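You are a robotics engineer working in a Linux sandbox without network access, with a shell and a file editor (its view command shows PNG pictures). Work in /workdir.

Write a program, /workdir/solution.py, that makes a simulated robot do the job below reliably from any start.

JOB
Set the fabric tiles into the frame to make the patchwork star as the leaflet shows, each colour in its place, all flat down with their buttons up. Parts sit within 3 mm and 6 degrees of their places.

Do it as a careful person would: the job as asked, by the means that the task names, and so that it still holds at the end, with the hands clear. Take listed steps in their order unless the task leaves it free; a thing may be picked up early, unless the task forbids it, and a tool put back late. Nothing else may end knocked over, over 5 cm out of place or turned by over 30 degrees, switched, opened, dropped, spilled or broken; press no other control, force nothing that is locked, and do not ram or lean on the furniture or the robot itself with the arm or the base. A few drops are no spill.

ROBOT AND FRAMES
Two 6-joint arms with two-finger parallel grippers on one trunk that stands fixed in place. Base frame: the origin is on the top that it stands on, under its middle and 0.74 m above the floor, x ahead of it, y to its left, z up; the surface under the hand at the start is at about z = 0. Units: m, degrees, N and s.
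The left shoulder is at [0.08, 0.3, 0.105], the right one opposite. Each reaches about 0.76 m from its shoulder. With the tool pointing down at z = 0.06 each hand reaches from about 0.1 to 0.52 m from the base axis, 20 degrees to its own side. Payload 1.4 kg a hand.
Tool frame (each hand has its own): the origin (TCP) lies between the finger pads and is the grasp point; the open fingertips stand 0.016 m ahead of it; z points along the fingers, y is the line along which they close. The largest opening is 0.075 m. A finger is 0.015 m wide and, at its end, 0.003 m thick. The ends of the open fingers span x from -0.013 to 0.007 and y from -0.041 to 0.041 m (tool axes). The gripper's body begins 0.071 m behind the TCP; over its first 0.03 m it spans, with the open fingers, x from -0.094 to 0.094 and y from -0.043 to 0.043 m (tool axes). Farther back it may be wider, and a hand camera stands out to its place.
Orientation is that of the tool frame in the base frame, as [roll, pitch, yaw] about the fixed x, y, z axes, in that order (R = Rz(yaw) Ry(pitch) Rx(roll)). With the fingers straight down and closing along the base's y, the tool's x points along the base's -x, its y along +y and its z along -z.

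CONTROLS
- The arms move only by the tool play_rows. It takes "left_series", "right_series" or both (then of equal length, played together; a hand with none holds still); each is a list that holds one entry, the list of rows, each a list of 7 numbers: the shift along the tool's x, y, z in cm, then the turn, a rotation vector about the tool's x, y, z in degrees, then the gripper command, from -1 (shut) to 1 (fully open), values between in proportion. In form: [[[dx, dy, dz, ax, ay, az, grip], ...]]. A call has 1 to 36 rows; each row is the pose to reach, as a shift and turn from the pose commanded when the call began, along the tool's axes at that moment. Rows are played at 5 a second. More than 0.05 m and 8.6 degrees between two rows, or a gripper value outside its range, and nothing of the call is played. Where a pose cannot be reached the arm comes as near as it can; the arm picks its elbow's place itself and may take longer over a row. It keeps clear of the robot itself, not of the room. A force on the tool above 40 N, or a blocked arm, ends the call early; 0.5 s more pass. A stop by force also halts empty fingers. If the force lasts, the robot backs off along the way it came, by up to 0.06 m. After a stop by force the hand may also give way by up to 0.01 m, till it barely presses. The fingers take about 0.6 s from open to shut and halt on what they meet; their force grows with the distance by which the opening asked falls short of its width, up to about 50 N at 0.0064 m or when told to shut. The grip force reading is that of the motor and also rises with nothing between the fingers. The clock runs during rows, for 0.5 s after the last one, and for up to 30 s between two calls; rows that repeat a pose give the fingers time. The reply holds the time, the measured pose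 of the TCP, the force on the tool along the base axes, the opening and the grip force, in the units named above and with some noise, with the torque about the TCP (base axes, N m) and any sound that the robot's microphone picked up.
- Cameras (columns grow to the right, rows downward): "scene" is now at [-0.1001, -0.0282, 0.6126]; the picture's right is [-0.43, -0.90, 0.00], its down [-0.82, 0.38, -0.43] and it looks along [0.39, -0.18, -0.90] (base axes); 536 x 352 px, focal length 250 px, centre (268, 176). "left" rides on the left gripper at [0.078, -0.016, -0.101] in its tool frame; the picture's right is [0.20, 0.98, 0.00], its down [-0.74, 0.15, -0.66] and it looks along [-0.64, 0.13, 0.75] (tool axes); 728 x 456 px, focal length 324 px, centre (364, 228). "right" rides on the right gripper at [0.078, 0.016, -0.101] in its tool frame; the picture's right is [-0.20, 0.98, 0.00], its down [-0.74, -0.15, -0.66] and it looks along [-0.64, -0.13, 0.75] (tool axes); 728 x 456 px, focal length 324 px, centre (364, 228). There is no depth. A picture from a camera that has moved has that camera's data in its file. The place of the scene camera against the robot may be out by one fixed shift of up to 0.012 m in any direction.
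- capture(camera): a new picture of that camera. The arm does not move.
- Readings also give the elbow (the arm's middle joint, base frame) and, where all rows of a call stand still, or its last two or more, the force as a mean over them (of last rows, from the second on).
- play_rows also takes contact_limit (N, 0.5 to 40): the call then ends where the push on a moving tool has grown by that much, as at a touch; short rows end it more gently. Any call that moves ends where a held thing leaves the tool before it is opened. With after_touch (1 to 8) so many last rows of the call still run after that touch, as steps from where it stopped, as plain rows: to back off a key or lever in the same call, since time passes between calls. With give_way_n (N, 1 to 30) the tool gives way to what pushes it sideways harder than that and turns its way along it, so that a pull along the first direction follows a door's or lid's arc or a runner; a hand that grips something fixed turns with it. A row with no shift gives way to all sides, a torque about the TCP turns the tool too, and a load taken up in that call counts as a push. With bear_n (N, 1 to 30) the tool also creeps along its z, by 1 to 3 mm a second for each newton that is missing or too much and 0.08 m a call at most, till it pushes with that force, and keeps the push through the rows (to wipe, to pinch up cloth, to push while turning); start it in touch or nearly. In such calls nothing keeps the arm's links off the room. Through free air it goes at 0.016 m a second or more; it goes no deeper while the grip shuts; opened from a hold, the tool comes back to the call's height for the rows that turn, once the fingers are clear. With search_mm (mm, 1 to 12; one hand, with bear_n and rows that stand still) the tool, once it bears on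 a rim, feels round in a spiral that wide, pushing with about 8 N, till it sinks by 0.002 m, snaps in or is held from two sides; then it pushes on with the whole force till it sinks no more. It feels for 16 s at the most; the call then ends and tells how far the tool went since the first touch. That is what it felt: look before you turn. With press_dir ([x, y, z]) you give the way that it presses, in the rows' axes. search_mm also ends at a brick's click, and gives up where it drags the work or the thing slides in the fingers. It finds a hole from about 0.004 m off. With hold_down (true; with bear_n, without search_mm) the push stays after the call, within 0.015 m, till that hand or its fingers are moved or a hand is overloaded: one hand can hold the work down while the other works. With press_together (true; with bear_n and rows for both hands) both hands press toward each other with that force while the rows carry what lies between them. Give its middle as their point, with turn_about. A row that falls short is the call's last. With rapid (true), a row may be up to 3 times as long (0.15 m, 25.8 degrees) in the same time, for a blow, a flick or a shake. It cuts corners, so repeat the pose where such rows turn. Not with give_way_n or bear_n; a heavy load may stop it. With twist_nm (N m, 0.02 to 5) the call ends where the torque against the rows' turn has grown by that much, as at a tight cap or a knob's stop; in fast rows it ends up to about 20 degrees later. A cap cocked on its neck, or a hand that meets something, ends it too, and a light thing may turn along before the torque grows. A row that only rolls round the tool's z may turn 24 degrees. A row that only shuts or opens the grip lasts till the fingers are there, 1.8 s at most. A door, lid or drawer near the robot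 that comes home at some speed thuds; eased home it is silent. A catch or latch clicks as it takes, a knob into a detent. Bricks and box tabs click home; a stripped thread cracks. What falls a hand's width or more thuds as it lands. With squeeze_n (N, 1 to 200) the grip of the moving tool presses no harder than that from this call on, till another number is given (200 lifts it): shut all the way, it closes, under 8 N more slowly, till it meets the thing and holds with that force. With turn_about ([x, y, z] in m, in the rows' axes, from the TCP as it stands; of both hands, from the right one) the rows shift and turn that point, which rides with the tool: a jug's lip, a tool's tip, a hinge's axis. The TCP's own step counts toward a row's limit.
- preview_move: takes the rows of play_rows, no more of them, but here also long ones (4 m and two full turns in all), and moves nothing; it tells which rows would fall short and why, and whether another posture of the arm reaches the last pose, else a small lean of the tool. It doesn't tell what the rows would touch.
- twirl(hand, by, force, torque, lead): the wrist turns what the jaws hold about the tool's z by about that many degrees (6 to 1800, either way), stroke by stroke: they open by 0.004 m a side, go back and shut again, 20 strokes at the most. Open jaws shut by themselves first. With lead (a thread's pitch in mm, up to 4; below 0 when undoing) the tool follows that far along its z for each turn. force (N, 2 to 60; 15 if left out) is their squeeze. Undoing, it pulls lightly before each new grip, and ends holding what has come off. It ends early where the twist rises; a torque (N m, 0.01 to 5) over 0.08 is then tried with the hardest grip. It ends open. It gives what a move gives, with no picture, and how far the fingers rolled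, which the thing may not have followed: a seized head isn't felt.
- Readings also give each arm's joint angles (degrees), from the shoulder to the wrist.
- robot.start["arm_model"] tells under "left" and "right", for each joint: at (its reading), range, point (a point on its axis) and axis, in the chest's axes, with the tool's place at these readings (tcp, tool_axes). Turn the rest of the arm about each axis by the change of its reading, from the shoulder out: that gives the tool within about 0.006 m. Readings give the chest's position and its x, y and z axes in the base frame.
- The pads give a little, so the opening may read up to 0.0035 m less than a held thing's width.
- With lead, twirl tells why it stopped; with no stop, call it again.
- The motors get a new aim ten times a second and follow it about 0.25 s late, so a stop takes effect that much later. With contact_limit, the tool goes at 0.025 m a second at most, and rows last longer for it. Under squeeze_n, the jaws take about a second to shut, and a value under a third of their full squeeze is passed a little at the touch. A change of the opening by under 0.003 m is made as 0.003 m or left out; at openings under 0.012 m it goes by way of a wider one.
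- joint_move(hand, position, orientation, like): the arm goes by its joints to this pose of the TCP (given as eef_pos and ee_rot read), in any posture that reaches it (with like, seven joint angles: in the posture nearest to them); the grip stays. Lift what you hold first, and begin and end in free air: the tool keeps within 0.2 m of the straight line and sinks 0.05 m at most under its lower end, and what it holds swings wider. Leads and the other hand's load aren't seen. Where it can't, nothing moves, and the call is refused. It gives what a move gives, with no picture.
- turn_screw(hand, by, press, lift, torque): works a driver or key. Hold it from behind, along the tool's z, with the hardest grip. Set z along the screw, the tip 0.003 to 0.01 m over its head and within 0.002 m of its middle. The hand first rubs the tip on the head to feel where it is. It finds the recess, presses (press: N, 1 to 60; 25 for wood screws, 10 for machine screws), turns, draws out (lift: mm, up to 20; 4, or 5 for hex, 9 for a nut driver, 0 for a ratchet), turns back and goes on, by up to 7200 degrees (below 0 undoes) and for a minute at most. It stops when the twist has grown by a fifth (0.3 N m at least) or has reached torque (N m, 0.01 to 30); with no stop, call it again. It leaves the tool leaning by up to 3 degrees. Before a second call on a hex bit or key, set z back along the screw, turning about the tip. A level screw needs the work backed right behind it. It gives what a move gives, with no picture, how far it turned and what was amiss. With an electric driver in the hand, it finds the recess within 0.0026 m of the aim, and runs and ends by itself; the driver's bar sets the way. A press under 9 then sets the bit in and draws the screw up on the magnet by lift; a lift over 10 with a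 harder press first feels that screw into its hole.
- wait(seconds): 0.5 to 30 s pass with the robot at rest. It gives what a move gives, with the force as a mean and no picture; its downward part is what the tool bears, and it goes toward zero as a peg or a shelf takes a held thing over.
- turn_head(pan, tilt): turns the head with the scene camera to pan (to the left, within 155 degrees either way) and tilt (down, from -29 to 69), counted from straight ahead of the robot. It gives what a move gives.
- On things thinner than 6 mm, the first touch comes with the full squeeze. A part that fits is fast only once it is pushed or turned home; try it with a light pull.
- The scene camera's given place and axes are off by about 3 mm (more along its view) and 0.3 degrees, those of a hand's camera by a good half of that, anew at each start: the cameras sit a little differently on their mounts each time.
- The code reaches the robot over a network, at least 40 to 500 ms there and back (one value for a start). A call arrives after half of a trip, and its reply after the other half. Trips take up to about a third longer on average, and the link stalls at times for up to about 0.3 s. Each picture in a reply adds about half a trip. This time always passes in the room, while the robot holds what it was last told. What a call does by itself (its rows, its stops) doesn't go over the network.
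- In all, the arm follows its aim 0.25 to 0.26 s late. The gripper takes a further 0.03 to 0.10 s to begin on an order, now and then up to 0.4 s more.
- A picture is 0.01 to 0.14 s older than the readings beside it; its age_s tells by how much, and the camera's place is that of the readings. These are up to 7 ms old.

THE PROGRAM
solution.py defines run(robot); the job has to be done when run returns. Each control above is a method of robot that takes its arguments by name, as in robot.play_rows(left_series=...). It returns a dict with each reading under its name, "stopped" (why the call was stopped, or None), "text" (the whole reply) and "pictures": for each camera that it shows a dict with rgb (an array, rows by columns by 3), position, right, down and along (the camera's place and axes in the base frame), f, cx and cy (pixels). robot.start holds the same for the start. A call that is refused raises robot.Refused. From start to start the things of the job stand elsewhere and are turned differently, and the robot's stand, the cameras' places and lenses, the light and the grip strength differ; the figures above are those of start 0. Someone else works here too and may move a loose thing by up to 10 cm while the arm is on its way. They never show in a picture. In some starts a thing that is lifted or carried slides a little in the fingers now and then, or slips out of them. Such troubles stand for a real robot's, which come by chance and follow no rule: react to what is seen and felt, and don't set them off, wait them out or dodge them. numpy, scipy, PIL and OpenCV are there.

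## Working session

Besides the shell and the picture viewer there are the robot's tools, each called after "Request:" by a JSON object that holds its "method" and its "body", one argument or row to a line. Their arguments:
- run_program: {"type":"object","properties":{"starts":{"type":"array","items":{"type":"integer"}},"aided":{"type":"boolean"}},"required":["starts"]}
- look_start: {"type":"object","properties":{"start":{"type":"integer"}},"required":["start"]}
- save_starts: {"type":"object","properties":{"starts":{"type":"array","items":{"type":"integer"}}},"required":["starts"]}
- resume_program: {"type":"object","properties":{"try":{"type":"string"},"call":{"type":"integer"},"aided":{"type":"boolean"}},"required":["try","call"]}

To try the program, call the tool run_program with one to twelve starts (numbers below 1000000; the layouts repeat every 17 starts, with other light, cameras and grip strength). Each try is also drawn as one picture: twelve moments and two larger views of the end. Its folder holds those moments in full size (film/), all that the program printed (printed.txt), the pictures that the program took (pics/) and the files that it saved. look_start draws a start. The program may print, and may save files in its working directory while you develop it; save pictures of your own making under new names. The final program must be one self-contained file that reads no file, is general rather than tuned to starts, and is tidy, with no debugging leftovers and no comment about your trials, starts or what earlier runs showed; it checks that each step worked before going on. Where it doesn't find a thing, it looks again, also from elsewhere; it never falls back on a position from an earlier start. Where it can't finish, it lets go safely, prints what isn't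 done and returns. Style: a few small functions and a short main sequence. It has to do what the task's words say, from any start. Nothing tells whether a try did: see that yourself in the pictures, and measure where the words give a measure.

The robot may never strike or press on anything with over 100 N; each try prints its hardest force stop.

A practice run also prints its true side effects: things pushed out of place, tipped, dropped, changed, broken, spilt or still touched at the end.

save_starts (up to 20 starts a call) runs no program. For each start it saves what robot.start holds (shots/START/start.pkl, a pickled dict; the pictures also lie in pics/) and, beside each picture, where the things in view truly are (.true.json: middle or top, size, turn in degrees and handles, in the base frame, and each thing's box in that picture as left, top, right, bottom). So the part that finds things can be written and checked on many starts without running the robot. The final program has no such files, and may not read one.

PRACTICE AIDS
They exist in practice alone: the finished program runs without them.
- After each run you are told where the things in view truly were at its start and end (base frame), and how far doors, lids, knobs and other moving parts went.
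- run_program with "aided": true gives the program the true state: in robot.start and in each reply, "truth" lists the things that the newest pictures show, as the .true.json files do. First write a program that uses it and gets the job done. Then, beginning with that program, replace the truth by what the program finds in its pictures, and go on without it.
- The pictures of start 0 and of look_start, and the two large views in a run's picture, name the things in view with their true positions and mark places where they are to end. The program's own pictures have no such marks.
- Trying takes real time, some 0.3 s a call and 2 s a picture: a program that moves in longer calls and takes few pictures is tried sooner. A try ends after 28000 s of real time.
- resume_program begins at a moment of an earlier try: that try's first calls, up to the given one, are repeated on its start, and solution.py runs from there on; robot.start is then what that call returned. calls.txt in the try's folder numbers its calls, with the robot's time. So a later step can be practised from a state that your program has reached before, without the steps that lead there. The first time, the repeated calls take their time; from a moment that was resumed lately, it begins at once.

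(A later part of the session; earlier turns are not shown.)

Request:
{"method": "run_program", "body": {
  "starts": [511,517,519,521,524,525,526,532,534,536,548,554]
}}

```text
start 511: the program ran to its end; ended at 1048 s after 633 calls; force stops 1, the hardest at 40 N; side effects: none; picture: runs/030_start511/film.png
truly, at the start (base frame, m): patchwork frame middle [0.339, 0.15, 0.009], turned -89.0 degrees; large square tile middle [0.365, 0.346, 0.02], turned -154.0 degrees; large triangle tile middle [0.508, 0.502, 0.02], turned 81.0 degrees; small triangle tile middle [0.149, 0.301, 0.012], turned 88.0 degrees; small triangle tile middle [0.316, 0.438, 0.02], turned -96.0 degrees; small square tile middle [0.375, 0.517, 0.02], turned -133.0 degrees; large triangle tile middle [0.395, 0.604, 0.016], turned 7.0 degrees; small triangle tile middle [0.118, 0.527, 0.012], turned 129.0 degrees; small triangle tile middle [0.291, 0.537, 0.02], turned 153.0 degrees; small square tile middle [0.223, 0.401, 0.02], turned -124.0 degrees; large triangle tile middle [0.48, -0.016, 0.02], turned -177.0 degrees; small triangle tile middle [0.042, -0.126, 0.012], turned 112.0 degrees; small triangle tile middle [0.112, 0.022, 0.012], turned 123.0 degrees; small square tile middle [0.451, -0.085, 0.02], turned 114.0 degrees; large triangle tile middle [0.432, -0.269, 0.02], turned 169.0 degrees; small triangle tile middle [0.29, -0.155, 0.02], turned -19.0 degrees
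truly, at the end (base frame, m): patchwork frame middle [0.339, 0.15, 0.009], turned -89.0 degrees; large square tile middle [0.339, 0.15, 0.022], turned -179.0 degrees; large triangle tile middle [0.427, 0.151, 0.022], turned -43.0 degrees; small triangle tile middle [0.312, 0.216, 0.022], turned 0.0 degrees; small triangle tile middle [0.314, 0.084, 0.022], turned -89.0 degrees; small square tile middle [0.409, 0.082, 0.022], turned -178.0 degrees; large triangle tile middle [0.337, 0.238, 0.022], turned 46.0 degrees; small triangle tile middle [0.366, 0.085, 0.022], turned -178.0 degrees; small triangle tile middle [0.405, 0.125, 0.022], turned 2.0 degrees; small square tile middle [0.269, 0.218, 0.022], turned -180.0 degrees; large triangle tile middle [0.251, 0.149, 0.022], turned 136.0 degrees; small triangle tile middle [0.405, 0.177, 0.022], turned -90.0 degrees; small triangle tile middle [0.273, 0.175, 0.022], turned -179.0 degrees; small square tile middle [0.271, 0.08, 0.022], turned 90.0 degrees; large triangle tile middle [0.34, 0.062, 0.022], turned -134.0 degrees; small triangle tile middle [0.273, 0.122, 0.022], turned 92.0 degrees
The teal tile has slid in the fingers.
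A yellow tile needs another try: stopped in row 1 (left hand): the force on the tool passed its limit at 40 N (the readings are from after the stop); the commanded pose is now the measured one
The star is complete.

start 517: the program ran to its end; ended at 1264 s after 716 calls; force stops 0; side effects: none; picture: runs/030_start517/film.png
truly, at the start (base frame, m): patchwork frame middle [0.369, 0.084, 0.009], turned 4.0 degrees; large square tile middle [0.431, 0.268, 0.02], turned 96.0 degrees; large triangle tile middle [0.514, 0.406, 0.022], turned 157.0 degrees; small triangle tile middle [0.293, 0.379, 0.02], turned 89.0 degrees; small square tile middle [0.24, 0.544, 0.017], turned 81.0 degrees; large triangle tile middle [0.482, 0.531, 0.02], turned -36.0 degrees; small triangle tile middle [0.248, 0.262, 0.02], turned 36.0 degrees; small triangle tile middle [0.14, 0.225, 0.012], turned 157.0 degrees; large triangle tile middle [0.427, -0.084, 0.02], turned -165.0 degrees; small triangle tile middle [0.299, -0.141, 0.02], turned 144.0 degrees; small triangle tile middle [0.259, -0.308, 0.02], turned 69.0 degrees; small square tile middle [0.346, -0.349, 0.018], turned 128.0 degrees; large triangle tile middle [0.474, -0.37, 0.011], turned -125.0 degrees; small triangle tile middle [0.239, -0.149, 0.02], turned -171.0 degrees; small triangle tile middle [0.201, -0.076, 0.02], turned 157.0 degrees; small square tile middle [0.189, -0.281, 0.017], turned -73.0 degrees
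truly, at the end (base frame, m): patchwork frame middle [0.369, 0.084, 0.009], turned 4.0 degrees; large square tile middle [0.368, 0.084, 0.022], turned 94.0 degrees; large triangle tile middle [0.362, 0.171, 0.022], turned 49.0 degrees; small triangle tile middle [0.4, 0.02, 0.022], turned -176.0 degrees; small triangle tile middle [0.436, 0.063, 0.022], turned 4.0 degrees; small square tile middle [0.432, 0.157, 0.022], turned 5.0 degrees; large triangle tile middle [0.456, 0.09, 0.022], turned -41.0 degrees; small triangle tile middle [0.339, 0.148, 0.022], turned 5.0 degrees; small triangle tile middle [0.302, 0.105, 0.022], turned -175.0 degrees; small square tile middle [0.295, 0.148, 0.022], turned 95.0 degrees; large triangle tile middle [0.374, -0.004, 0.022], turned -131.0 degrees; small triangle tile middle [0.305, 0.054, 0.022], turned 94.0 degrees; small triangle tile middle [0.347, 0.016, 0.022], turned -86.0 degrees; small square tile middle [0.305, 0.01, 0.022], turned -175.0 degrees; large triangle tile middle [0.281, 0.077, 0.022], turned 139.0 degrees; small triangle tile middle [0.433, 0.114, 0.022], turned -85.0 degrees
The teal tile has slid in the fingers.
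The star is complete.

start 519: the program ran to its end; ended at 1195 s after 680 calls; force stops 0; side effects: none; picture: runs/030_start519/film.png
truly, at the start (base frame, m): patchwork frame middle [0.261, -0.201, 0.009], turned -100.0 degrees; large square tile middle [0.445, 0.01, 0.02], turned -84.0 degrees; large triangle tile middle [0.524, 0.111, 0.019], turned 44.0 degrees; small triangle tile middle [0.305, 0.03, 0.02], turned 72.0 degrees; small triangle tile middle [0.285, 0.101, 0.02], turned -93.0 degrees; small square tile middle [0.51, 0.235, 0.019], turned -125.0 degrees; large triangle tile middle [0.397, 0.129, 0.02], turned -126.0 degrees; small triangle tile middle [0.232, -0.032, 0.02], turned 24.0 degrees; small triangle tile middle [0.19, 0.172, 0.016], turned 167.0 degrees; small square tile middle [0.129, 0.069, 0.012], turned 130.0 degrees; large triangle tile middle [0.424, -0.379, 0.02], turned 138.0 degrees; small triangle tile middle [0.304, -0.392, 0.02], turned -85.0 degrees; small triangle tile middle [0.256, -0.599, 0.02], turned 105.0 degrees; small square tile middle [0.386, -0.59, 0.02], turned -153.0 degrees; large triangle tile middle [0.333, -0.478, 0.02], turned -171.0 degrees; small square tile middle [0.116, -0.462, 0.012], turned 94.0 degrees
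truly, at the end (base frame, m): patchwork frame middle [0.261, -0.201, 0.009], turned -100.0 degrees; large square tile middle [0.26, -0.201, 0.022], turned -10.0 degrees; large triangle tile middle [0.276, -0.115, 0.022], turned 35.0 degrees; small triangle tile middle [0.247, -0.131, 0.022], turned -9.0 degrees; small triangle tile middle [0.321, -0.238, 0.022], turned -9.0 degrees; small square tile middle [0.205, -0.12, 0.022], turned 170.0 degrees; large triangle tile middle [0.175, -0.185, 0.022], turned 125.0 degrees; small triangle tile middle [0.33, -0.188, 0.022], turned -100.0 degrees; small triangle tile middle [0.297, -0.141, 0.022], turned 81.0 degrees; small square tile middle [0.34, -0.145, 0.022], turned 81.0 degrees; large triangle tile middle [0.348, -0.215, 0.022], turned -55.0 degrees; small triangle tile middle [0.192, -0.215, 0.022], turned 80.0 degrees; small triangle tile middle [0.2, -0.164, 0.022], turned 170.0 degrees; small square tile middle [0.317, -0.28, 0.022], turned -99.0 degrees; large triangle tile middle [0.245, -0.288, 0.022], turned -145.0 degrees; small triangle tile middle [0.274, -0.27, 0.022], turned 170.0 degrees
The red tile has slid in the fingers.
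The star is complete.

start 521: the program ran to its end; ended at 1394 s after 785 calls; force stops 0; side effects: none; picture: runs/030_start521/film.png
truly, at the start (base frame, m): patchwork frame middle [0.289, -0.203, 0.009], turned -95.0 degrees; large square tile middle [0.445, 0.01, 0.02], turned -84.0 degrees; large triangle tile middle [0.509, 0.127, 0.022], turned 107.0 degrees; small triangle tile middle [0.305, 0.174, 0.02], turned 18.0 degrees; small triangle tile middle [0.112, 0.036, 0.012], turned -85.0 degrees; small square tile middle [0.354, 0.056, 0.02], turned 60.0 degrees; large triangle tile middle [0.4, 0.198, 0.02], turned -36.0 degrees; small triangle tile middle [0.161, -0.027, 0.012], turned -136.0 degrees; small triangle tile middle [0.25, 0.019, 0.02], turned 29.0 degrees; small square tile middle [0.24, 0.085, 0.02], turned -85.0 degrees; large triangle tile middle [0.458, -0.21, 0.012], turned 160.0 degrees; small triangle tile middle [0.216, -0.592, 0.02], turned -161.0 degrees; small square tile middle [0.428, -0.459, 0.02], turned 65.0 degrees; large triangle tile middle [0.523, -0.484, 0.019], turned 90.0 degrees; small triangle tile middle [0.186, -0.481, 0.016], turned -176.0 degrees; small triangle tile middle [0.126, -0.582, 0.012], turned -141.0 degrees
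truly, at the end (base frame, m): patchwork frame middle [0.289, -0.203, 0.009], turned -95.0 degrees; large square tile middle [0.289, -0.203, 0.022], turned 175.0 degrees; large triangle tile middle [0.28, -0.29, 0.022], turned -140.0 degrees; small triangle tile middle [0.27, -0.135, 0.022], turned -5.0 degrees; small triangle tile middle [0.226, -0.171, 0.022], turned 175.0 degrees; small square tile middle [0.364, -0.14, 0.022], turned -6.0 degrees; large triangle tile middle [0.375, -0.211, 0.022], turned -50.0 degrees; small triangle tile middle [0.307, -0.271, 0.022], turned 174.0 degrees; small triangle tile middle [0.351, -0.235, 0.022], turned -5.0 degrees; small square tile middle [0.35, -0.277, 0.022], turned -95.0 degrees; large triangle tile middle [0.296, -0.115, 0.022], turned 40.0 degrees; small triangle tile middle [0.357, -0.183, 0.022], turned -95.0 degrees; small triangle tile middle [0.256, -0.266, 0.022], turned -93.0 degrees; small square tile middle [0.226, -0.127, 0.022], turned 175.0 degrees; large triangle tile middle [0.201, -0.195, 0.022], turned 130.0 degrees; small triangle tile middle [0.221, -0.223, 0.022], turned 85.0 degrees
The red tile has slid in the fingers.
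The red tile has slid in the fingers.
The teal tile has slid in the fingers.
A cream tile needs another try: the fingers hold only the button's rim
A cream tile needs another try: the fingers hold only the button's rim
The star is complete.

start 524: the program ran to its end; ended at 1443 s after 705 calls; force stops 0; side effects: none; picture: runs/030_start524/film.png
truly, at the start (base frame, m): patchwork frame middle [0.329, -0.2, 0.009], turned -90.0 degrees; large square tile middle [0.445, 0.01, 0.02], turned -84.0 degrees; large triangle tile middle [0.511, 0.182, 0.02], turned -136.0 degrees; small triangle tile middle [0.201, 0.207, 0.023], turned -38.0 degrees; small triangle tile middle [0.117, 0.073, 0.012], turned -103.0 degrees; small square tile middle [0.354, 0.032, 0.02], turned 15.0 degrees; large triangle tile middle [0.397, 0.113, 0.02], turned -119.0 degrees; small triangle tile middle [0.241, 0.006, 0.02], turned -95.0 degrees; small triangle tile middle [0.104, -0.028, 0.012], turned -124.0 degrees; small square tile middle [0.297, 0.138, 0.02], turned 91.0 degrees; large triangle tile middle [0.49, -0.425, 0.02], turned -44.0 degrees; small triangle tile middle [0.092, -0.458, 0.012], turned 101.0 degrees; small square tile middle [0.32, -0.511, 0.02], turned 82.0 degrees; large triangle tile middle [0.41, -0.596, 0.02], turned -106.0 degrees; small triangle tile middle [0.241, -0.387, 0.02], turned -92.0 degrees; small square tile middle [0.295, -0.345, 0.019], turned -97.0 degrees
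truly, at the end (base frame, m): patchwork frame middle [0.329, -0.2, 0.009], turned -90.0 degrees; large square tile middle [0.329, -0.2, 0.022], turned 1.0 degrees; large triangle tile middle [0.329, -0.288, 0.022], turned -135.0 degrees; small triangle tile middle [0.264, -0.225, 0.022], turned 90.0 degrees; small triangle tile middle [0.355, -0.133, 0.022], turned 90.0 degrees; small square tile middle [0.398, -0.268, 0.022], turned 0.0 degrees; large triangle tile middle [0.328, -0.112, 0.022], turned 45.0 degrees; small triangle tile middle [0.354, -0.266, 0.022], turned -180.0 degrees; small triangle tile middle [0.263, -0.175, 0.022], turned 180.0 degrees; small square tile middle [0.26, -0.132, 0.022], turned 90.0 degrees; large triangle tile middle [0.416, -0.199, 0.022], turned -44.0 degrees; small triangle tile middle [0.394, -0.174, 0.022], turned -89.0 degrees; small triangle tile middle [0.304, -0.266, 0.022], turned -91.0 degrees; small square tile middle [0.261, -0.269, 0.022], turned 91.0 degrees; large triangle tile middle [0.242, -0.201, 0.022], turned 135.0 degrees; small triangle tile middle [0.303, -0.134, 0.022], turned 1.0 degrees
A teal tile needs another try: the fingers hold only the button's rim
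The teal tile has slid in the fingers.
A teal tile needs another try: stopped in row 8 (right hand): the held thing left the tool; the commanded pose is now the measured one
A teal tile needs another try: a pose was out of reach
The cream tile has slid in the fingers.
The cream tile has slid in the fingers.
The star is complete.

start 525: the program ran to its end; ended at 1389 s after 769 calls; force stops 0; side effects: none; picture: runs/030_start525/film.png
truly, at the start (base frame, m): patchwork frame middle [0.322, -0.213, 0.009], turned -89.0 degrees; large square tile middle [0.445, 0.01, 0.02], turned -84.0 degrees; large triangle tile middle [0.531, 0.139, 0.018], turned -135.0 degrees; small triangle tile middle [0.309, 0.167, 0.02], turned -25.0 degrees; small triangle tile middle [0.129, 0.096, 0.012], turned 13.0 degrees; small square tile middle [0.323, -0.055, 0.02], turned -101.0 degrees; large triangle tile middle [0.385, 0.199, 0.02], turned -8.0 degrees; small triangle tile middle [0.147, -0.022, 0.012], turned 127.0 degrees; small triangle tile middle [0.035, 0.09, 0.012], turned -157.0 degrees; small square tile middle [0.236, 0.126, 0.02], turned 40.0 degrees; large triangle tile middle [0.452, -0.389, 0.02], turned 75.0 degrees; small triangle tile middle [0.112, -0.52, 0.012], turned -77.0 degrees; small triangle tile middle [0.317, -0.597, 0.02], turned -90.0 degrees; small square tile middle [0.331, -0.518, 0.02], turned -142.0 degrees; large triangle tile middle [0.432, -0.543, 0.02], turned -127.0 degrees; small triangle tile middle [0.187, -0.484, 0.016], turned -164.0 degrees
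truly, at the end (base frame, m): patchwork frame middle [0.322, -0.213, 0.009], turned -89.0 degrees; large square tile middle [0.322, -0.213, 0.022], turned 1.0 degrees; large triangle tile middle [0.324, -0.3, 0.022], turned -133.0 degrees; small triangle tile middle [0.349, -0.278, 0.022], turned -179.0 degrees; small triangle tile middle [0.389, -0.237, 0.022], turned 1.0 degrees; small square tile middle [0.392, -0.28, 0.022], turned -177.0 degrees; large triangle tile middle [0.41, -0.21, 0.022], turned -43.0 degrees; small triangle tile middle [0.295, -0.147, 0.022], turned 1.0 degrees; small triangle tile middle [0.347, -0.146, 0.022], turned 92.0 degrees; small square tile middle [0.389, -0.142, 0.022], turned 91.0 degrees; large triangle tile middle [0.32, -0.125, 0.022], turned 46.0 degrees; small triangle tile middle [0.387, -0.185, 0.022], turned -89.0 degrees; small triangle tile middle [0.297, -0.279, 0.022], turned -88.0 degrees; small square tile middle [0.254, -0.283, 0.022], turned -88.0 degrees; large triangle tile middle [0.235, -0.215, 0.022], turned 136.0 degrees; small triangle tile middle [0.256, -0.24, 0.022], turned 91.0 degrees
The red tile has slid in the fingers.
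The teal tile has slid in the fingers.
The star is complete.

start 526: the program ran to its end; ended at 948 s after 602 calls; force stops 0; side effects: none; picture: runs/030_start526/film.png
truly, at the start (base frame, m): patchwork frame middle [0.343, 0.084, 0.009], turned -89.0 degrees; large square tile middle [0.459, 0.271, 0.02], turned -72.0 degrees; large triangle tile middle [0.505, 0.521, 0.02], turned -35.0 degrees; small triangle tile middle [0.317, 0.494, 0.02], turned -83.0 degrees; small triangle tile middle [0.264, 0.369, 0.02], turned -157.0 degrees; small square tile middle [0.325, 0.285, 0.02], turned -88.0 degrees; large triangle tile middle [0.415, 0.456, 0.02], turned -178.0 degrees; small triangle tile middle [0.261, 0.282, 0.02], turned 120.0 degrees; small triangle tile middle [0.224, 0.453, 0.02], turned 172.0 degrees; small square tile middle [0.146, 0.407, 0.012], turned 136.0 degrees; large triangle tile middle [0.478, -0.11, 0.02], turned -57.0 degrees; small triangle tile middle [0.317, -0.083, 0.02], turned -85.0 degrees; small triangle tile middle [0.024, -0.126, 0.012], turned -97.0 degrees; small square tile middle [0.329, -0.142, 0.02], turned -77.0 degrees; large triangle tile middle [0.395, -0.272, 0.02], turned 161.0 degrees; small triangle tile middle [0.219, -0.226, 0.02], turned 167.0 degrees
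truly, at the end (base frame, m): patchwork frame middle [0.343, 0.084, 0.009], turned -89.0 degrees; large square tile middle [0.343, 0.084, 0.022], turned -89.0 degrees; large triangle tile middle [0.43, 0.086, 0.022], turned -43.0 degrees; small triangle tile middle [0.315, 0.15, 0.022], turned 2.0 degrees; small triangle tile middle [0.409, 0.059, 0.022], turned 2.0 degrees; small square tile middle [0.272, 0.152, 0.022], turned -88.0 degrees; large triangle tile middle [0.341, 0.172, 0.022], turned 47.0 degrees; small triangle tile middle [0.278, 0.057, 0.022], turned 91.0 degrees; small triangle tile middle [0.367, 0.151, 0.022], turned 91.0 degrees; small square tile middle [0.411, 0.155, 0.022], turned 1.0 degrees; large triangle tile middle [0.255, 0.082, 0.022], turned 136.0 degrees; small triangle tile middle [0.408, 0.11, 0.022], turned -89.0 degrees; small triangle tile middle [0.277, 0.108, 0.022], turned -179.0 degrees; small square tile middle [0.275, 0.014, 0.022], turned -89.0 degrees; large triangle tile middle [0.344, -0.003, 0.022], turned -134.0 degrees; small triangle tile middle [0.37, 0.018, 0.022], turned -178.0 degrees
The star is complete.

start 532: the program ran to its end; ended at 1308 s after 748 calls; force stops 1, the hardest at 40 N; side effects: none; picture: runs/030_start532/film.png
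truly, at the start (base frame, m): patchwork frame middle [0.363, 0.001, 0.009], turned -3.0 degrees; large square tile middle [0.445, 0.21, 0.02], turned -84.0 degrees; large triangle tile middle [0.541, 0.318, 0.014], turned -32.0 degrees; small triangle tile middle [0.317, 0.394, 0.02], turned -83.0 degrees; small triangle tile middle [0.298, 0.279, 0.02], turned 108.0 degrees; small square tile middle [0.325, 0.185, 0.02], turned -88.0 degrees; large triangle tile middle [0.368, 0.319, 0.02], turned 167.0 degrees; small triangle tile middle [0.245, 0.361, 0.02], turned -47.0 degrees; small triangle tile middle [0.132, 0.109, 0.012], turned 123.0 degrees; small square tile middle [0.148, 0.29, 0.012], turned -41.0 degrees; large triangle tile middle [0.361, -0.208, 0.02], turned 159.0 degrees; small triangle tile middle [0.067, -0.149, 0.012], turned 81.0 degrees; small square tile middle [0.305, -0.445, 0.019], turned -165.0 degrees; large triangle tile middle [0.493, -0.388, 0.02], turned -179.0 degrees; small triangle tile middle [0.278, -0.31, 0.02], turned -116.0 degrees; small triangle tile middle [0.283, -0.154, 0.02], turned 47.0 degrees
truly, at the end (base frame, m): patchwork frame middle [0.363, 0.001, 0.009], turned -3.0 degrees; large square tile middle [0.364, 0.002, 0.022], turned -93.0 degrees; large triangle tile middle [0.368, 0.089, 0.022], turned 43.0 degrees; small triangle tile middle [0.297, -0.022, 0.022], turned 87.0 degrees; small triangle tile middle [0.299, 0.031, 0.022], turned 178.0 degrees; small square tile middle [0.298, 0.074, 0.022], turned -92.0 degrees; large triangle tile middle [0.276, 0.006, 0.022], turned 133.0 degrees; small triangle tile middle [0.341, 0.069, 0.022], turned -2.0 degrees; small triangle tile middle [0.392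, 0.066, 0.022], turned 87.0 degrees; small square tile middle [0.291, -0.063, 0.022], turned 87.0 degrees; large triangle tile middle [0.451, -0.003, 0.022], turned -47.0 degrees; small triangle tile middle [0.431, 0.025, 0.022], turned -93.0 degrees; small triangle tile middle [0.334, -0.064, 0.022], turned -93.0 degrees; small square tile middle [0.429, -0.071, 0.022], turned 178.0 degrees; large triangle tile middle [0.359, -0.086, 0.022], turned -138.0 degrees; small triangle tile middle [0.387, -0.065, 0.022], turned 177.0 degrees
A cream tile needs another try: stopped in row 4 (left hand): the force on the tool passed its limit at 40 N (the readings are from after the stop); the commanded pose is now the measured one
The star is complete.

start 534: the program ran to its end; ended at 1197 s after 741 calls; force stops 0; side effects: none; picture: runs/030_start534/film.png
truly, at the start (base frame, m): patchwork frame middle [0.369, 0.084, 0.009], turned 4.0 degrees; large square tile middle [0.431, 0.268, 0.02], turned 96.0 degrees; large triangle tile middle [0.514, 0.406, 0.022], turned 157.0 degrees; small triangle tile middle [0.293, 0.379, 0.02], turned 89.0 degrees; small square tile middle [0.24, 0.544, 0.017], turned 81.0 degrees; large triangle tile middle [0.482, 0.531, 0.02], turned -36.0 degrees; small triangle tile middle [0.248, 0.262, 0.02], turned 36.0 degrees; small triangle tile middle [0.14, 0.225, 0.012], turned 157.0 degrees; large triangle tile middle [0.427, -0.084, 0.02], turned -165.0 degrees; small triangle tile middle [0.299, -0.141, 0.02], turned 144.0 degrees; small triangle tile middle [0.259, -0.308, 0.02], turned 69.0 degrees; small square tile middle [0.346, -0.349, 0.018], turned 128.0 degrees; large triangle tile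 middle [0.474, -0.37, 0.011], turned -125.0 degrees; small triangle tile middle [0.239, -0.149, 0.02], turned -171.0 degrees; small triangle tile middle [0.201, -0.076, 0.02], turned 157.0 degrees; small square tile middle [0.189, -0.281, 0.017], turned -73.0 degrees
truly, at the end (base frame, m): patchwork frame middle [0.369, 0.084, 0.009], turned 4.0 degrees; large square tile middle [0.369, 0.084, 0.022], turned 94.0 degrees; large triangle tile middle [0.282, 0.078, 0.022], turned 139.0 degrees; small triangle tile middle [0.433, 0.114, 0.022], turned -85.0 degrees; small triangle tile middle [0.437, 0.062, 0.022], turned 5.0 degrees; small square tile middle [0.432, 0.157, 0.022], turned 4.0 degrees; large triangle tile middle [0.456, 0.09, 0.022], turned -40.0 degrees; small triangle tile middle [0.305, 0.053, 0.022], turned 94.0 degrees; small triangle tile middle [0.302, 0.104, 0.022], turned -176.0 degrees; small square tile middle [0.295, 0.147, 0.022], turned 95.0 degrees; large triangle tile middle [0.375, -0.003, 0.022], turned -131.0 degrees; small triangle tile middle [0.4, 0.02, 0.022], turned -176.0 degrees; small triangle tile middle [0.348, 0.017, 0.022], turned -86.0 degrees; small square tile middle [0.305, 0.01, 0.022], turned -176.0 degrees; large triangle tile middle [0.363, 0.171, 0.022], turned 49.0 degrees; small triangle tile middle [0.339, 0.147, 0.022], turned 4.0 degrees
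The star is complete.

start 536: the program ran to its end; ended at 1197 s after 672 calls; force stops 0; side effects: none; picture: runs/030_start536/film.png
truly, at the start (base frame, m): patchwork frame middle [0.261, -0.201, 0.009], turned -100.0 degrees; large square tile middle [0.445, 0.01, 0.02], turned -84.0 degrees; large triangle tile middle [0.524, 0.111, 0.019], turned 44.0 degrees; small triangle tile middle [0.305, 0.03, 0.02], turned 72.0 degrees; small triangle tile middle [0.285, 0.101, 0.02], turned -93.0 degrees; small square tile middle [0.51, 0.235, 0.019], turned -125.0 degrees; large triangle tile middle [0.397, 0.129, 0.02], turned -126.0 degrees; small triangle tile middle [0.232, -0.032, 0.02], turned 24.0 degrees; small triangle tile middle [0.19, 0.172, 0.016], turned 167.0 degrees; small square tile middle [0.129, 0.069, 0.012], turned 130.0 degrees; large triangle tile middle [0.424, -0.379, 0.02], turned 138.0 degrees; small triangle tile middle [0.304, -0.392, 0.02], turned -85.0 degrees; small triangle tile middle [0.256, -0.599, 0.02], turned 105.0 degrees; small square tile middle [0.386, -0.59, 0.02], turned -153.0 degrees; large triangle tile middle [0.333, -0.478, 0.02], turned -171.0 degrees; small square tile middle [0.116, -0.462, 0.012], turned 94.0 degrees
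truly, at the end (base frame, m): patchwork frame middle [0.261, -0.201, 0.009], turned -100.0 degrees; large square tile middle [0.26, -0.2, 0.022], turned -10.0 degrees; large triangle tile middle [0.276, -0.115, 0.022], turned 35.0 degrees; small triangle tile middle [0.247, -0.132, 0.022], turned -9.0 degrees; small triangle tile middle [0.321, -0.238, 0.022], turned -8.0 degrees; small square tile middle [0.205, -0.12, 0.022], turned 170.0 degrees; large triangle tile middle [0.245, -0.287, 0.022], turned -145.0 degrees; small triangle tile middle [0.33, -0.187, 0.022], turned -99.0 degrees; small triangle tile middle [0.297, -0.14, 0.022], turned 80.0 degrees; small square tile middle [0.34, -0.145, 0.022], turned 81.0 degrees; large triangle tile middle [0.347, -0.216, 0.022], turned -55.0 degrees; small triangle tile middle [0.275, -0.27, 0.022], turned 170.0 degrees; small triangle tile middle [0.201, -0.164, 0.022], turned 170.0 degrees; small square tile middle [0.316, -0.28, 0.022], turned -100.0 degrees; large triangle tile middle [0.175, -0.186, 0.022], turned 126.0 degrees; small triangle tile middle [0.192, -0.215, 0.022], turned 80.0 degrees
The red tile has slid in the fingers.
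The blue tile has slid in the fingers.
The star is complete.

start 548: the program ran to its end; ended at 1060 s after 678 calls; force stops 0; side effects: none; picture: runs/030_start548/film.png
truly, at the start (base frame, m): patchwork frame middle [0.319, 0.005, 0.009], turned -85.0 degrees; large square tile middle [0.415, 0.198, 0.02], turned 162.0 degrees; large triangle tile middle [0.499, 0.414, 0.02], turned -139.0 degrees; small triangle tile middle [0.317, 0.394, 0.02], turned -83.0 degrees; small triangle tile middle [0.266, 0.317, 0.02], turned 54.0 degrees; small square tile middle [0.325, 0.185, 0.02], turned -88.0 degrees; large triangle tile middle [0.409, 0.363, 0.02], turned 91.0 degrees; small triangle tile middle [0.224, 0.168, 0.02], turned -107.0 degrees; small square tile middle [0.191, 0.252, 0.017], turned 71.0 degrees; large triangle tile middle [0.481, -0.207, 0.02], turned -170.0 degrees; small triangle tile middle [0.156, -0.312, 0.012], turned -121.0 degrees; small square tile middle [0.383, -0.246, 0.02], turned -117.0 degrees; large triangle tile middle [0.358, -0.397, 0.02], turned 20.0 degrees; small triangle tile middle [0.296, -0.321, 0.02], turned -164.0 degrees; small triangle tile middle [0.143, -0.206, 0.012], turned 162.0 degrees; parts board middle [0.36, 0.285, 0.004], turned -90.0 degrees
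truly, at the end (base frame, m): patchwork frame middle [0.319, 0.005, 0.009], turned -85.0 degrees; large square tile middle [0.319, 0.004, 0.022], turned 95.0 degrees; large triangle tile middle [0.325, -0.083, 0.022], turned -130.0 degrees; small triangle tile middle [0.289, 0.068, 0.022], turned 4.0 degrees; small triangle tile middle [0.339, 0.073, 0.022], turned 95.0 degrees; small square tile middle [0.245, 0.069, 0.022], turned -85.0 degrees; large triangle tile middle [0.313, 0.093, 0.022], turned 50.0 degrees; small triangle tile middle [0.383, 0.035, 0.022], turned -86.0 degrees; small triangle tile middle [0.388, -0.016, 0.022], turned 5.0 degrees; small square tile middle [0.382, 0.079, 0.022], turned 5.0 degrees; large triangle tile middle [0.231, -0.003, 0.022], turned 140.0 degrees; small triangle tile middle [0.255, -0.027, 0.022], turned 95.0 degrees; small triangle tile middle [0.298, -0.064, 0.022], turned -86.0 degrees; small square tile middle [0.256, -0.07, 0.022], turned -85.0 degrees; large triangle tile middle [0.407, 0.012, 0.022], turned -40.0 degrees; small triangle tile middle [0.349, -0.058, 0.022], turned -176.0 degrees
The blue tile has slid in the fingers.
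The star is complete.

start 554: the program ran to its end; ended at 1287 s after 709 calls; force stops 0; side effects: none; picture: runs/030_start554/film.png
truly, at the start (base frame, m): patchwork frame middle [0.27, 0.104, 0.009], turned 91.0 degrees; large square tile middle [0.455, 0.286, 0.02], turned 166.0 degrees; large triangle tile middle [0.506, 0.45, 0.02], turned 58.0 degrees; small triangle tile middle [0.316, 0.388, 0.02], turned -96.0 degrees; small square tile middle [0.335, 0.278, 0.02], turned 84.0 degrees; large triangle tile middle [0.4, 0.445, 0.02], turned 16.0 degrees; small triangle tile middle [0.195, 0.322, 0.018], turned -3.0 degrees; small square tile middle [0.22, 0.385, 0.02], turned 64.0 degrees; large triangle tile middle [0.475, -0.033, 0.017], turned 7.0 degrees; small triangle tile middle [0.16, -0.048, 0.012], turned -91.0 degrees; small triangle tile middle [0.317, -0.297, 0.02], turned -90.0 degrees; small square tile middle [0.423, -0.176, 0.02], turned -72.0 degrees; large triangle tile middle [0.483, -0.3, 0.02], turned 68.0 degrees; small triangle tile middle [0.176, -0.231, 0.012], turned -14.0 degrees; small triangle tile middle [0.236, -0.293, 0.02], turned 69.0 degrees; small square tile middle [0.109, -0.109, 0.012], turned 72.0 degrees
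truly, at the end (base frame, m): patchwork frame middle [0.27, 0.104, 0.009], turned 91.0 degrees; large square tile middle [0.27, 0.105, 0.022], turned 91.0 degrees; large triangle tile middle [0.268, 0.192, 0.022], turned 47.0 degrees; small triangle tile middle [0.298, 0.039, 0.022], turned -178.0 degrees; small triangle tile middle [0.294, 0.17, 0.022], turned 91.0 degrees; small square tile middle [0.338, 0.175, 0.022], turned 92.0 degrees; large triangle tile middle [0.182, 0.103, 0.022], turned 136.0 degrees; small triangle tile middle [0.335, 0.131, 0.022], turned -89.0 degrees; small triangle tile middle [0.203, 0.129, 0.022], turned -180.0 degrees; small square tile middle [0.2, 0.171, 0.022], turned 2.0 degrees; large triangle tile middle [0.358, 0.107, 0.022], turned -44.0 degrees; small triangle tile middle [0.243, 0.17, 0.022], turned 2.0 degrees; small triangle tile middle [0.337, 0.08, 0.022], turned 2.0 degrees; small square tile middle [0.203, 0.035, 0.022], turned -89.0 degrees; large triangle tile middle [0.272, 0.017, 0.022], turned -134.0 degrees; small triangle tile middle [0.205, 0.076, 0.022], turned 91.0 degrees
A teal tile needs another try: stopped in row 2 (left hand): the held thing left the tool; the commanded pose is now the measured one
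A cream tile needs another try: the fingers hold only the button's rim
The star is complete.
```

```bash
cd /workdir && cmp solution.py final_030.py && echo same && python3 dev/endviews.py 030 "{511:(0.339,0.15),517:(0.369,0.084),519:(0.261,-0.201),521:(0.289,-0.203),524:(0.329,-0.2),525:(0.322,-0.213),526:(0.343,0.084),532:(0.363,0.001),534:(0.369,0.084),536:(0.261,-0.201),548:(0.319,0.005),554:(0.27,0.104)}" && ls -la v/end030_*
```

```text
same
511 171 [3, 2, 1]
517 205 [3, 2, 1]
519 185 [3, 2, 1]
521 211 [3, 2, 1]
524 192 [3, 2, 1]
525 206 [3, 2, 1]
526 167 [5, 4, 3]
532 204 [3, 2, 1]
534 210 [3, 2, 1]
536 180 [5, 4, 3]
548 190 [5, 4, 3]
554 190 [5, 4, 3]
-rw-r--r-- 1 agent agent 3322703 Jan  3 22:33 v/end030_0.png
-rw-r--r-- 1 agent agent 3181277 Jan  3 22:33 v/end030_1.png
```

View /workdir/v/end030_0.png

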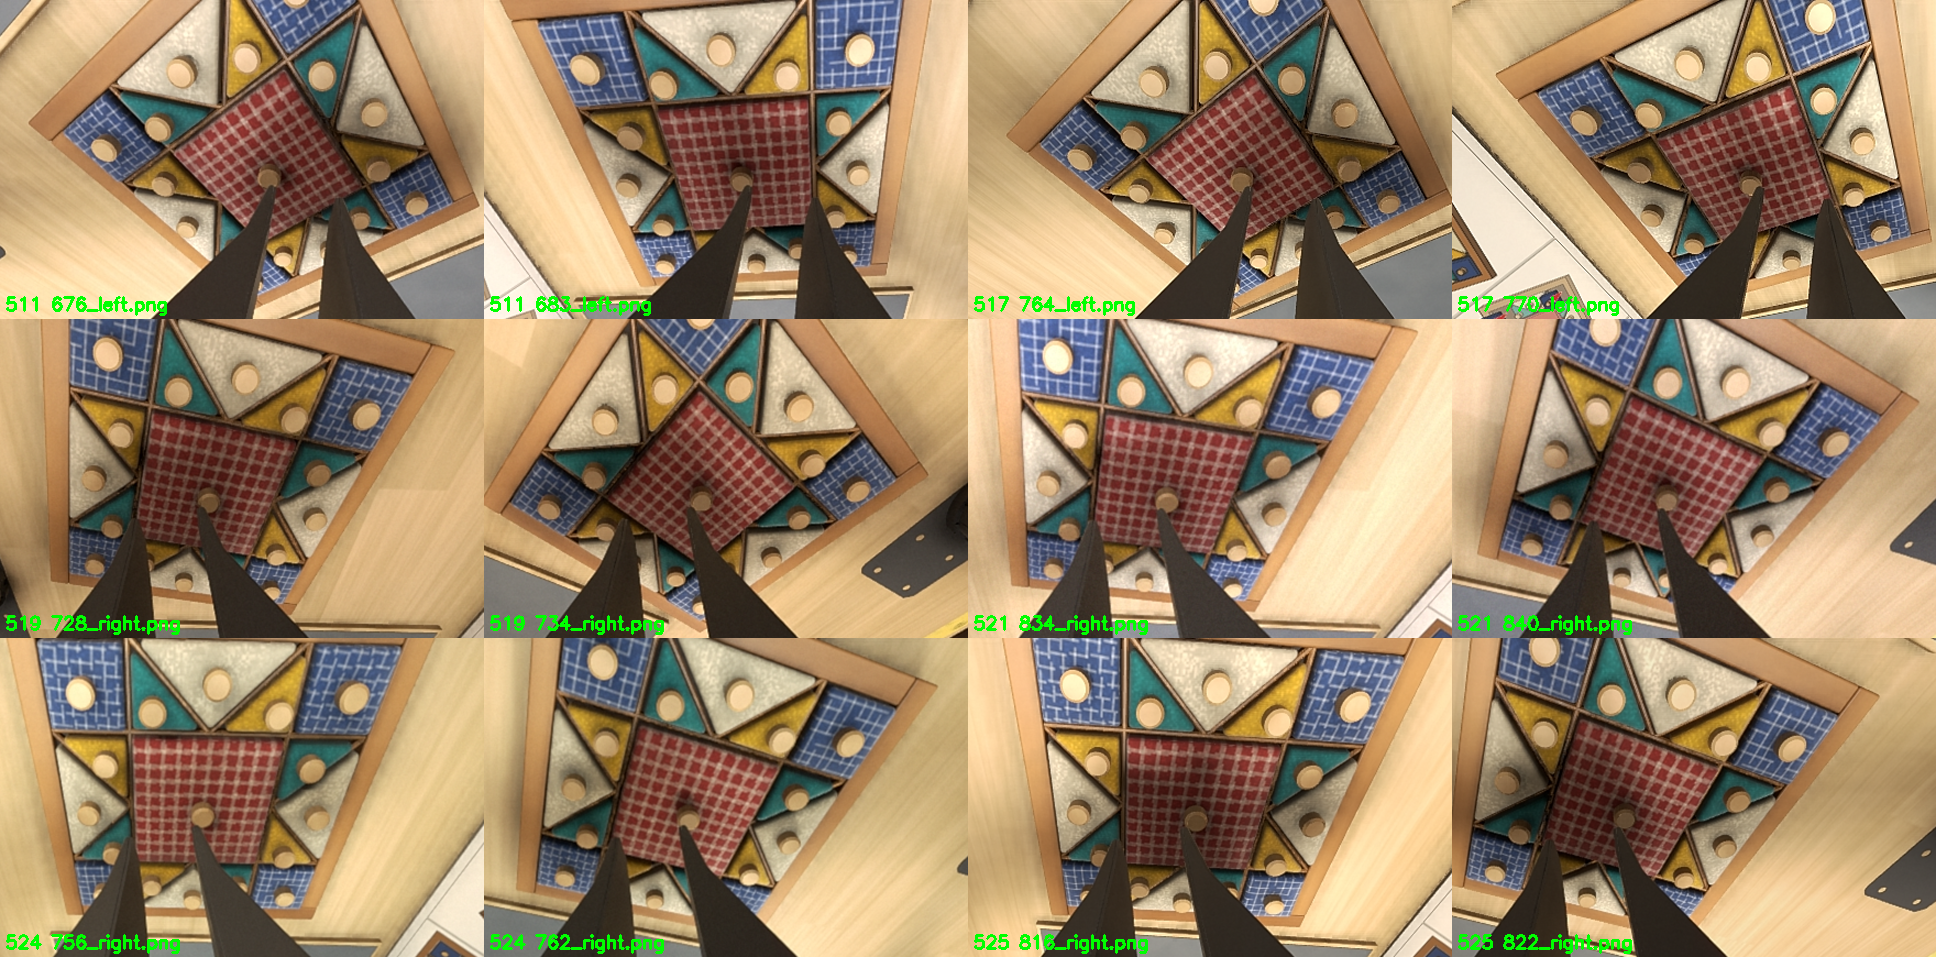

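View /workdir/v/end030_1.png

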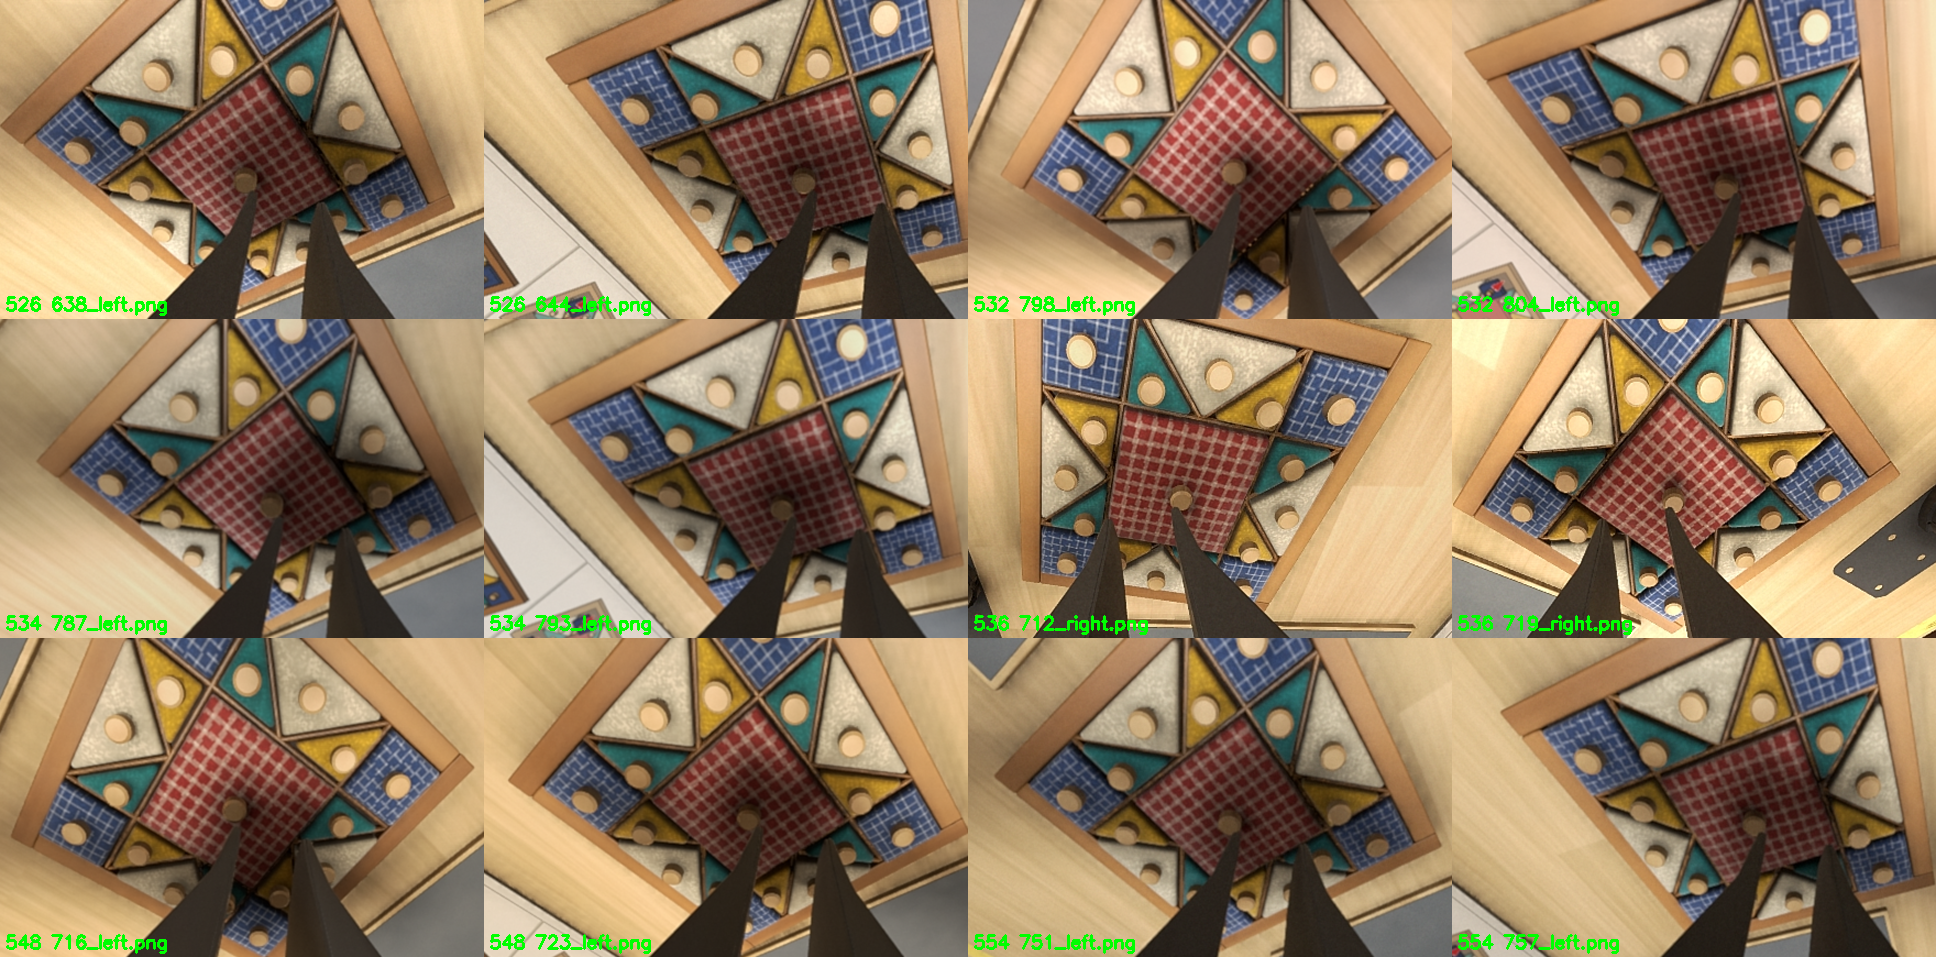

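```bash
cd /workdir && python3 -m py_compile solution.py && wc -l solution.py && grep -nE "open\(|imread|imwrite|pickle|np\.load|np\.save|truth|DEBUG|^import|^from" solution.py; echo ---; grep -niE "#.*(start [0-9]|trial|earlier run|run [0-9])" solution.py; echo ---; sed -n 1,25p solution.py; echo ...; tail -70 solution.py; ls; ls -d */ | head -50
```

```text
1516 solution.py
2:from contextlib import suppress
3:from copy import copy, deepcopy
4:from functools import cached_property, partial
5:from itertools import chain, islice
7:import cv2
8:import numpy as np
9:from numpy.linalg import inv, norm
10:from scipy.spatial.transform import Rotation
---
---
"""Sets the fabric tiles into the frame to make the patchwork star of the leaflet."""
from contextlib import suppress
from copy import copy, deepcopy
from functools import cached_property, partial
from itertools import chain, islice

import cv2
import numpy as np
from numpy.linalg import inv, norm
from scipy.spatial.transform import Rotation

DEG = np.pi / 180
UP = np.array([0.0, 0.0, 1.0])


class Trouble(Exception):
    """A step didn't work."""


# ---------------------------------------------------------------- poses

def rot(axis, angle):
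    i, j = {"x": (1, 2), "y": (2, 0), "z": (0, 1)}[axis]
    R = np.zeros(np.shape(angle) + (3, 3))
    R[..., i, i] = R[..., j, j] = np.cos(angle)
...
        efforts = seating_efforts(bench, arm, colour, inv(arm.load[1]))
        if efforts.min() > 7:
            return set_down(bench, arm)
        k, seat = (options[efforts.argmin()] for options in seats(bench, colour))
        if not seat_tile(bench, arm, seat):
            bench.leads[colour].append(set_down(bench, arm))
            return apply(bench.places(colour)[k], SHAPES[colour].middle)
    bench.filled.add((colour, k))
    return check_place(bench, arm, colour, k)


def recover(bench, arm, spot):
    """Gets the arm back to rest with empty fingers. Gives where the tile it worked on should be."""
    for _ in range(3 if arm.load else 0):
        with suppress(Trouble):
            spot = arm.tool[:3, 3] * [1, 1, 0] + THICKNESS * UP
            arm.grip(0)
            if arm.gap > 0.009:
                spot = set_down(bench, arm)
            break
    if not arm.parked:
        let_go(arm, 0.036)
    arm.load = None
    arm.park()
    return spot


def bring_home(bench, colour, spot):
    """Works at the tile near a spot till it is in a place, isn't found, or has failed too often."""
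    count = len(bench.filled)
    for _ in range(7):
        lying = pose(p=spot * [1, 1, 0.3])
        arm = min(bench.arms, key=lambda arm: min(grasp_efforts(bench, arm, colour, lying).min(), 99)
                  + norm(spot - arm_foot(arm.side)) + 0.3 * sum(norm(T[:3, 3] - spot) < 0.15 for T in arm.tried))
        try:
            find_frame(bench)
            bench.clear_for(arm)
            spot = advance(bench, arm, colour, spot)
        except Trouble as trouble:
            print(f"A {colour} tile needs another try: {trouble}")
            spot = recover(bench, arm, spot)
        if spot is None or not bench.places(colour):
            break
    if len(bench.filled) > count:
        for arm in bench.arms:
            arm.tried.clear()


def set_colour(bench, colour):
    spots = sightings(bench, colour)
    while bench.places(colour) and (spot := next(spots, None)) is not None:
        bring_home(bench, colour, spot)


def missing_tiles(bench):
    return ", ".join(f"{len(bench.places(colour))} {colour}" for colour in PLACES if bench.places(colour))


def run(robot):
    bench = Bench(robot)
    for _ in range(3):
        with suppress(Trouble):
            find_frame(bench)
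            for colour in PLACES:
                set_colour(bench, colour)
            inspect(bench)
            if not missing_tiles(bench):
                break
    bench.clear_for(None)
    print(f"Tiles not in place: {missing_tiles(bench)}." if missing_tiles(bench) else "The star is complete.")
__pycache__
build.sh
dev
final_025.py
final_026.py
final_027.py
final_030.py
pics
runs
shots
solution.py
src
src_017
src_018
src_020
src_021
src_023
src_025
src_026
src_030
start0
v
__pycache__/
dev/
pics/
runs/
shots/
src/
src_017/
src_018/
src_020/
src_021/
src_023/
src_025/
src_026/
src_030/
start0/
v/
```

```bash
cd /workdir && ls runs | tail -15; d=$(ls -d runs/*030* | head -1); ls $d; ls $d/* | head -20; for f in $(ls runs/*030*/printed.txt runs/*030*/*/printed.txt 2>/dev/null); do echo "== $f"; cat $f; done
```

```text
027_start387
028_start347
029_start347
030_start511
030_start517
030_start519
030_start521
030_start524
030_start525
030_start526
030_start532
030_start534
030_start536
030_start548
030_start554
calls.txt
film
film.png
pics
printed.txt
solution.py
runs/030_start511/calls.txt
runs/030_start511/film.png
runs/030_start511/printed.txt
runs/030_start511/solution.py

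runs/030_start511/film:
00_0s.png
01_40s.png
02_89s.png
03_129s.png
04_174s.png
05_245s.png
06_383s.png
07_545s.png
08_670s.png
09_784s.png
10_932s.png
11_1048s.png

runs/030_start511/pics:
== runs/030_start511/printed.txt
The teal tile has slid in the fingers.
A yellow tile needs another try: stopped in row 1 (left hand): the force on the tool passed its limit at 40 N (the readings are from after the stop); the commanded pose is now the measured one
The star is complete.
== runs/030_start517/printed.txt
The teal tile has slid in the fingers.
The star is complete.
== runs/030_start519/printed.txt
The red tile has slid in the fingers.
The star is complete.
== runs/030_start521/printed.txt
The red tile has slid in the fingers.
The red tile has slid in the fingers.
The teal tile has slid in the fingers.
A cream tile needs another try: the fingers hold only the button's rim
A cream tile needs another try: the fingers hold only the button's rim
The star is complete.
== runs/030_start524/printed.txt
A teal tile needs another try: the fingers hold only the button's rim
The teal tile has slid in the fingers.
A teal tile needs another try: stopped in row 8 (right hand): the held thing left the tool; the commanded pose is now the measured one
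A teal tile needs another try: a pose was out of reach
The cream tile has slid in the fingers.
The cream tile has slid in the fingers.
The star is complete.
== runs/030_start525/printed.txt
The red tile has slid in the fingers.
The teal tile has slid in the fingers.
The star is complete.
== runs/030_start526/printed.txt
The star is complete.
== runs/030_start532/printed.txt
A cream tile needs another try: stopped in row 4 (left hand): the force on the tool passed its limit at 40 N (the readings are from after the stop); the commanded pose is now the measured one
The star is complete.
== runs/030_start534/printed.txt
The star is complete.
== runs/030_start536/printed.txt
The red tile has slid in the fingers.
The blue tile has slid in the fingers.
The star is complete.
== runs/030_start548/printed.txt
The blue tile has slid in the fingers.
The star is complete.
== runs/030_start554/printed.txt
A teal tile needs another try: stopped in row 2 (left hand): the held thing left the tool; the commanded pose is now the measured one
A cream tile needs another try: the fingers hold only the button's rim
The star is complete.
```

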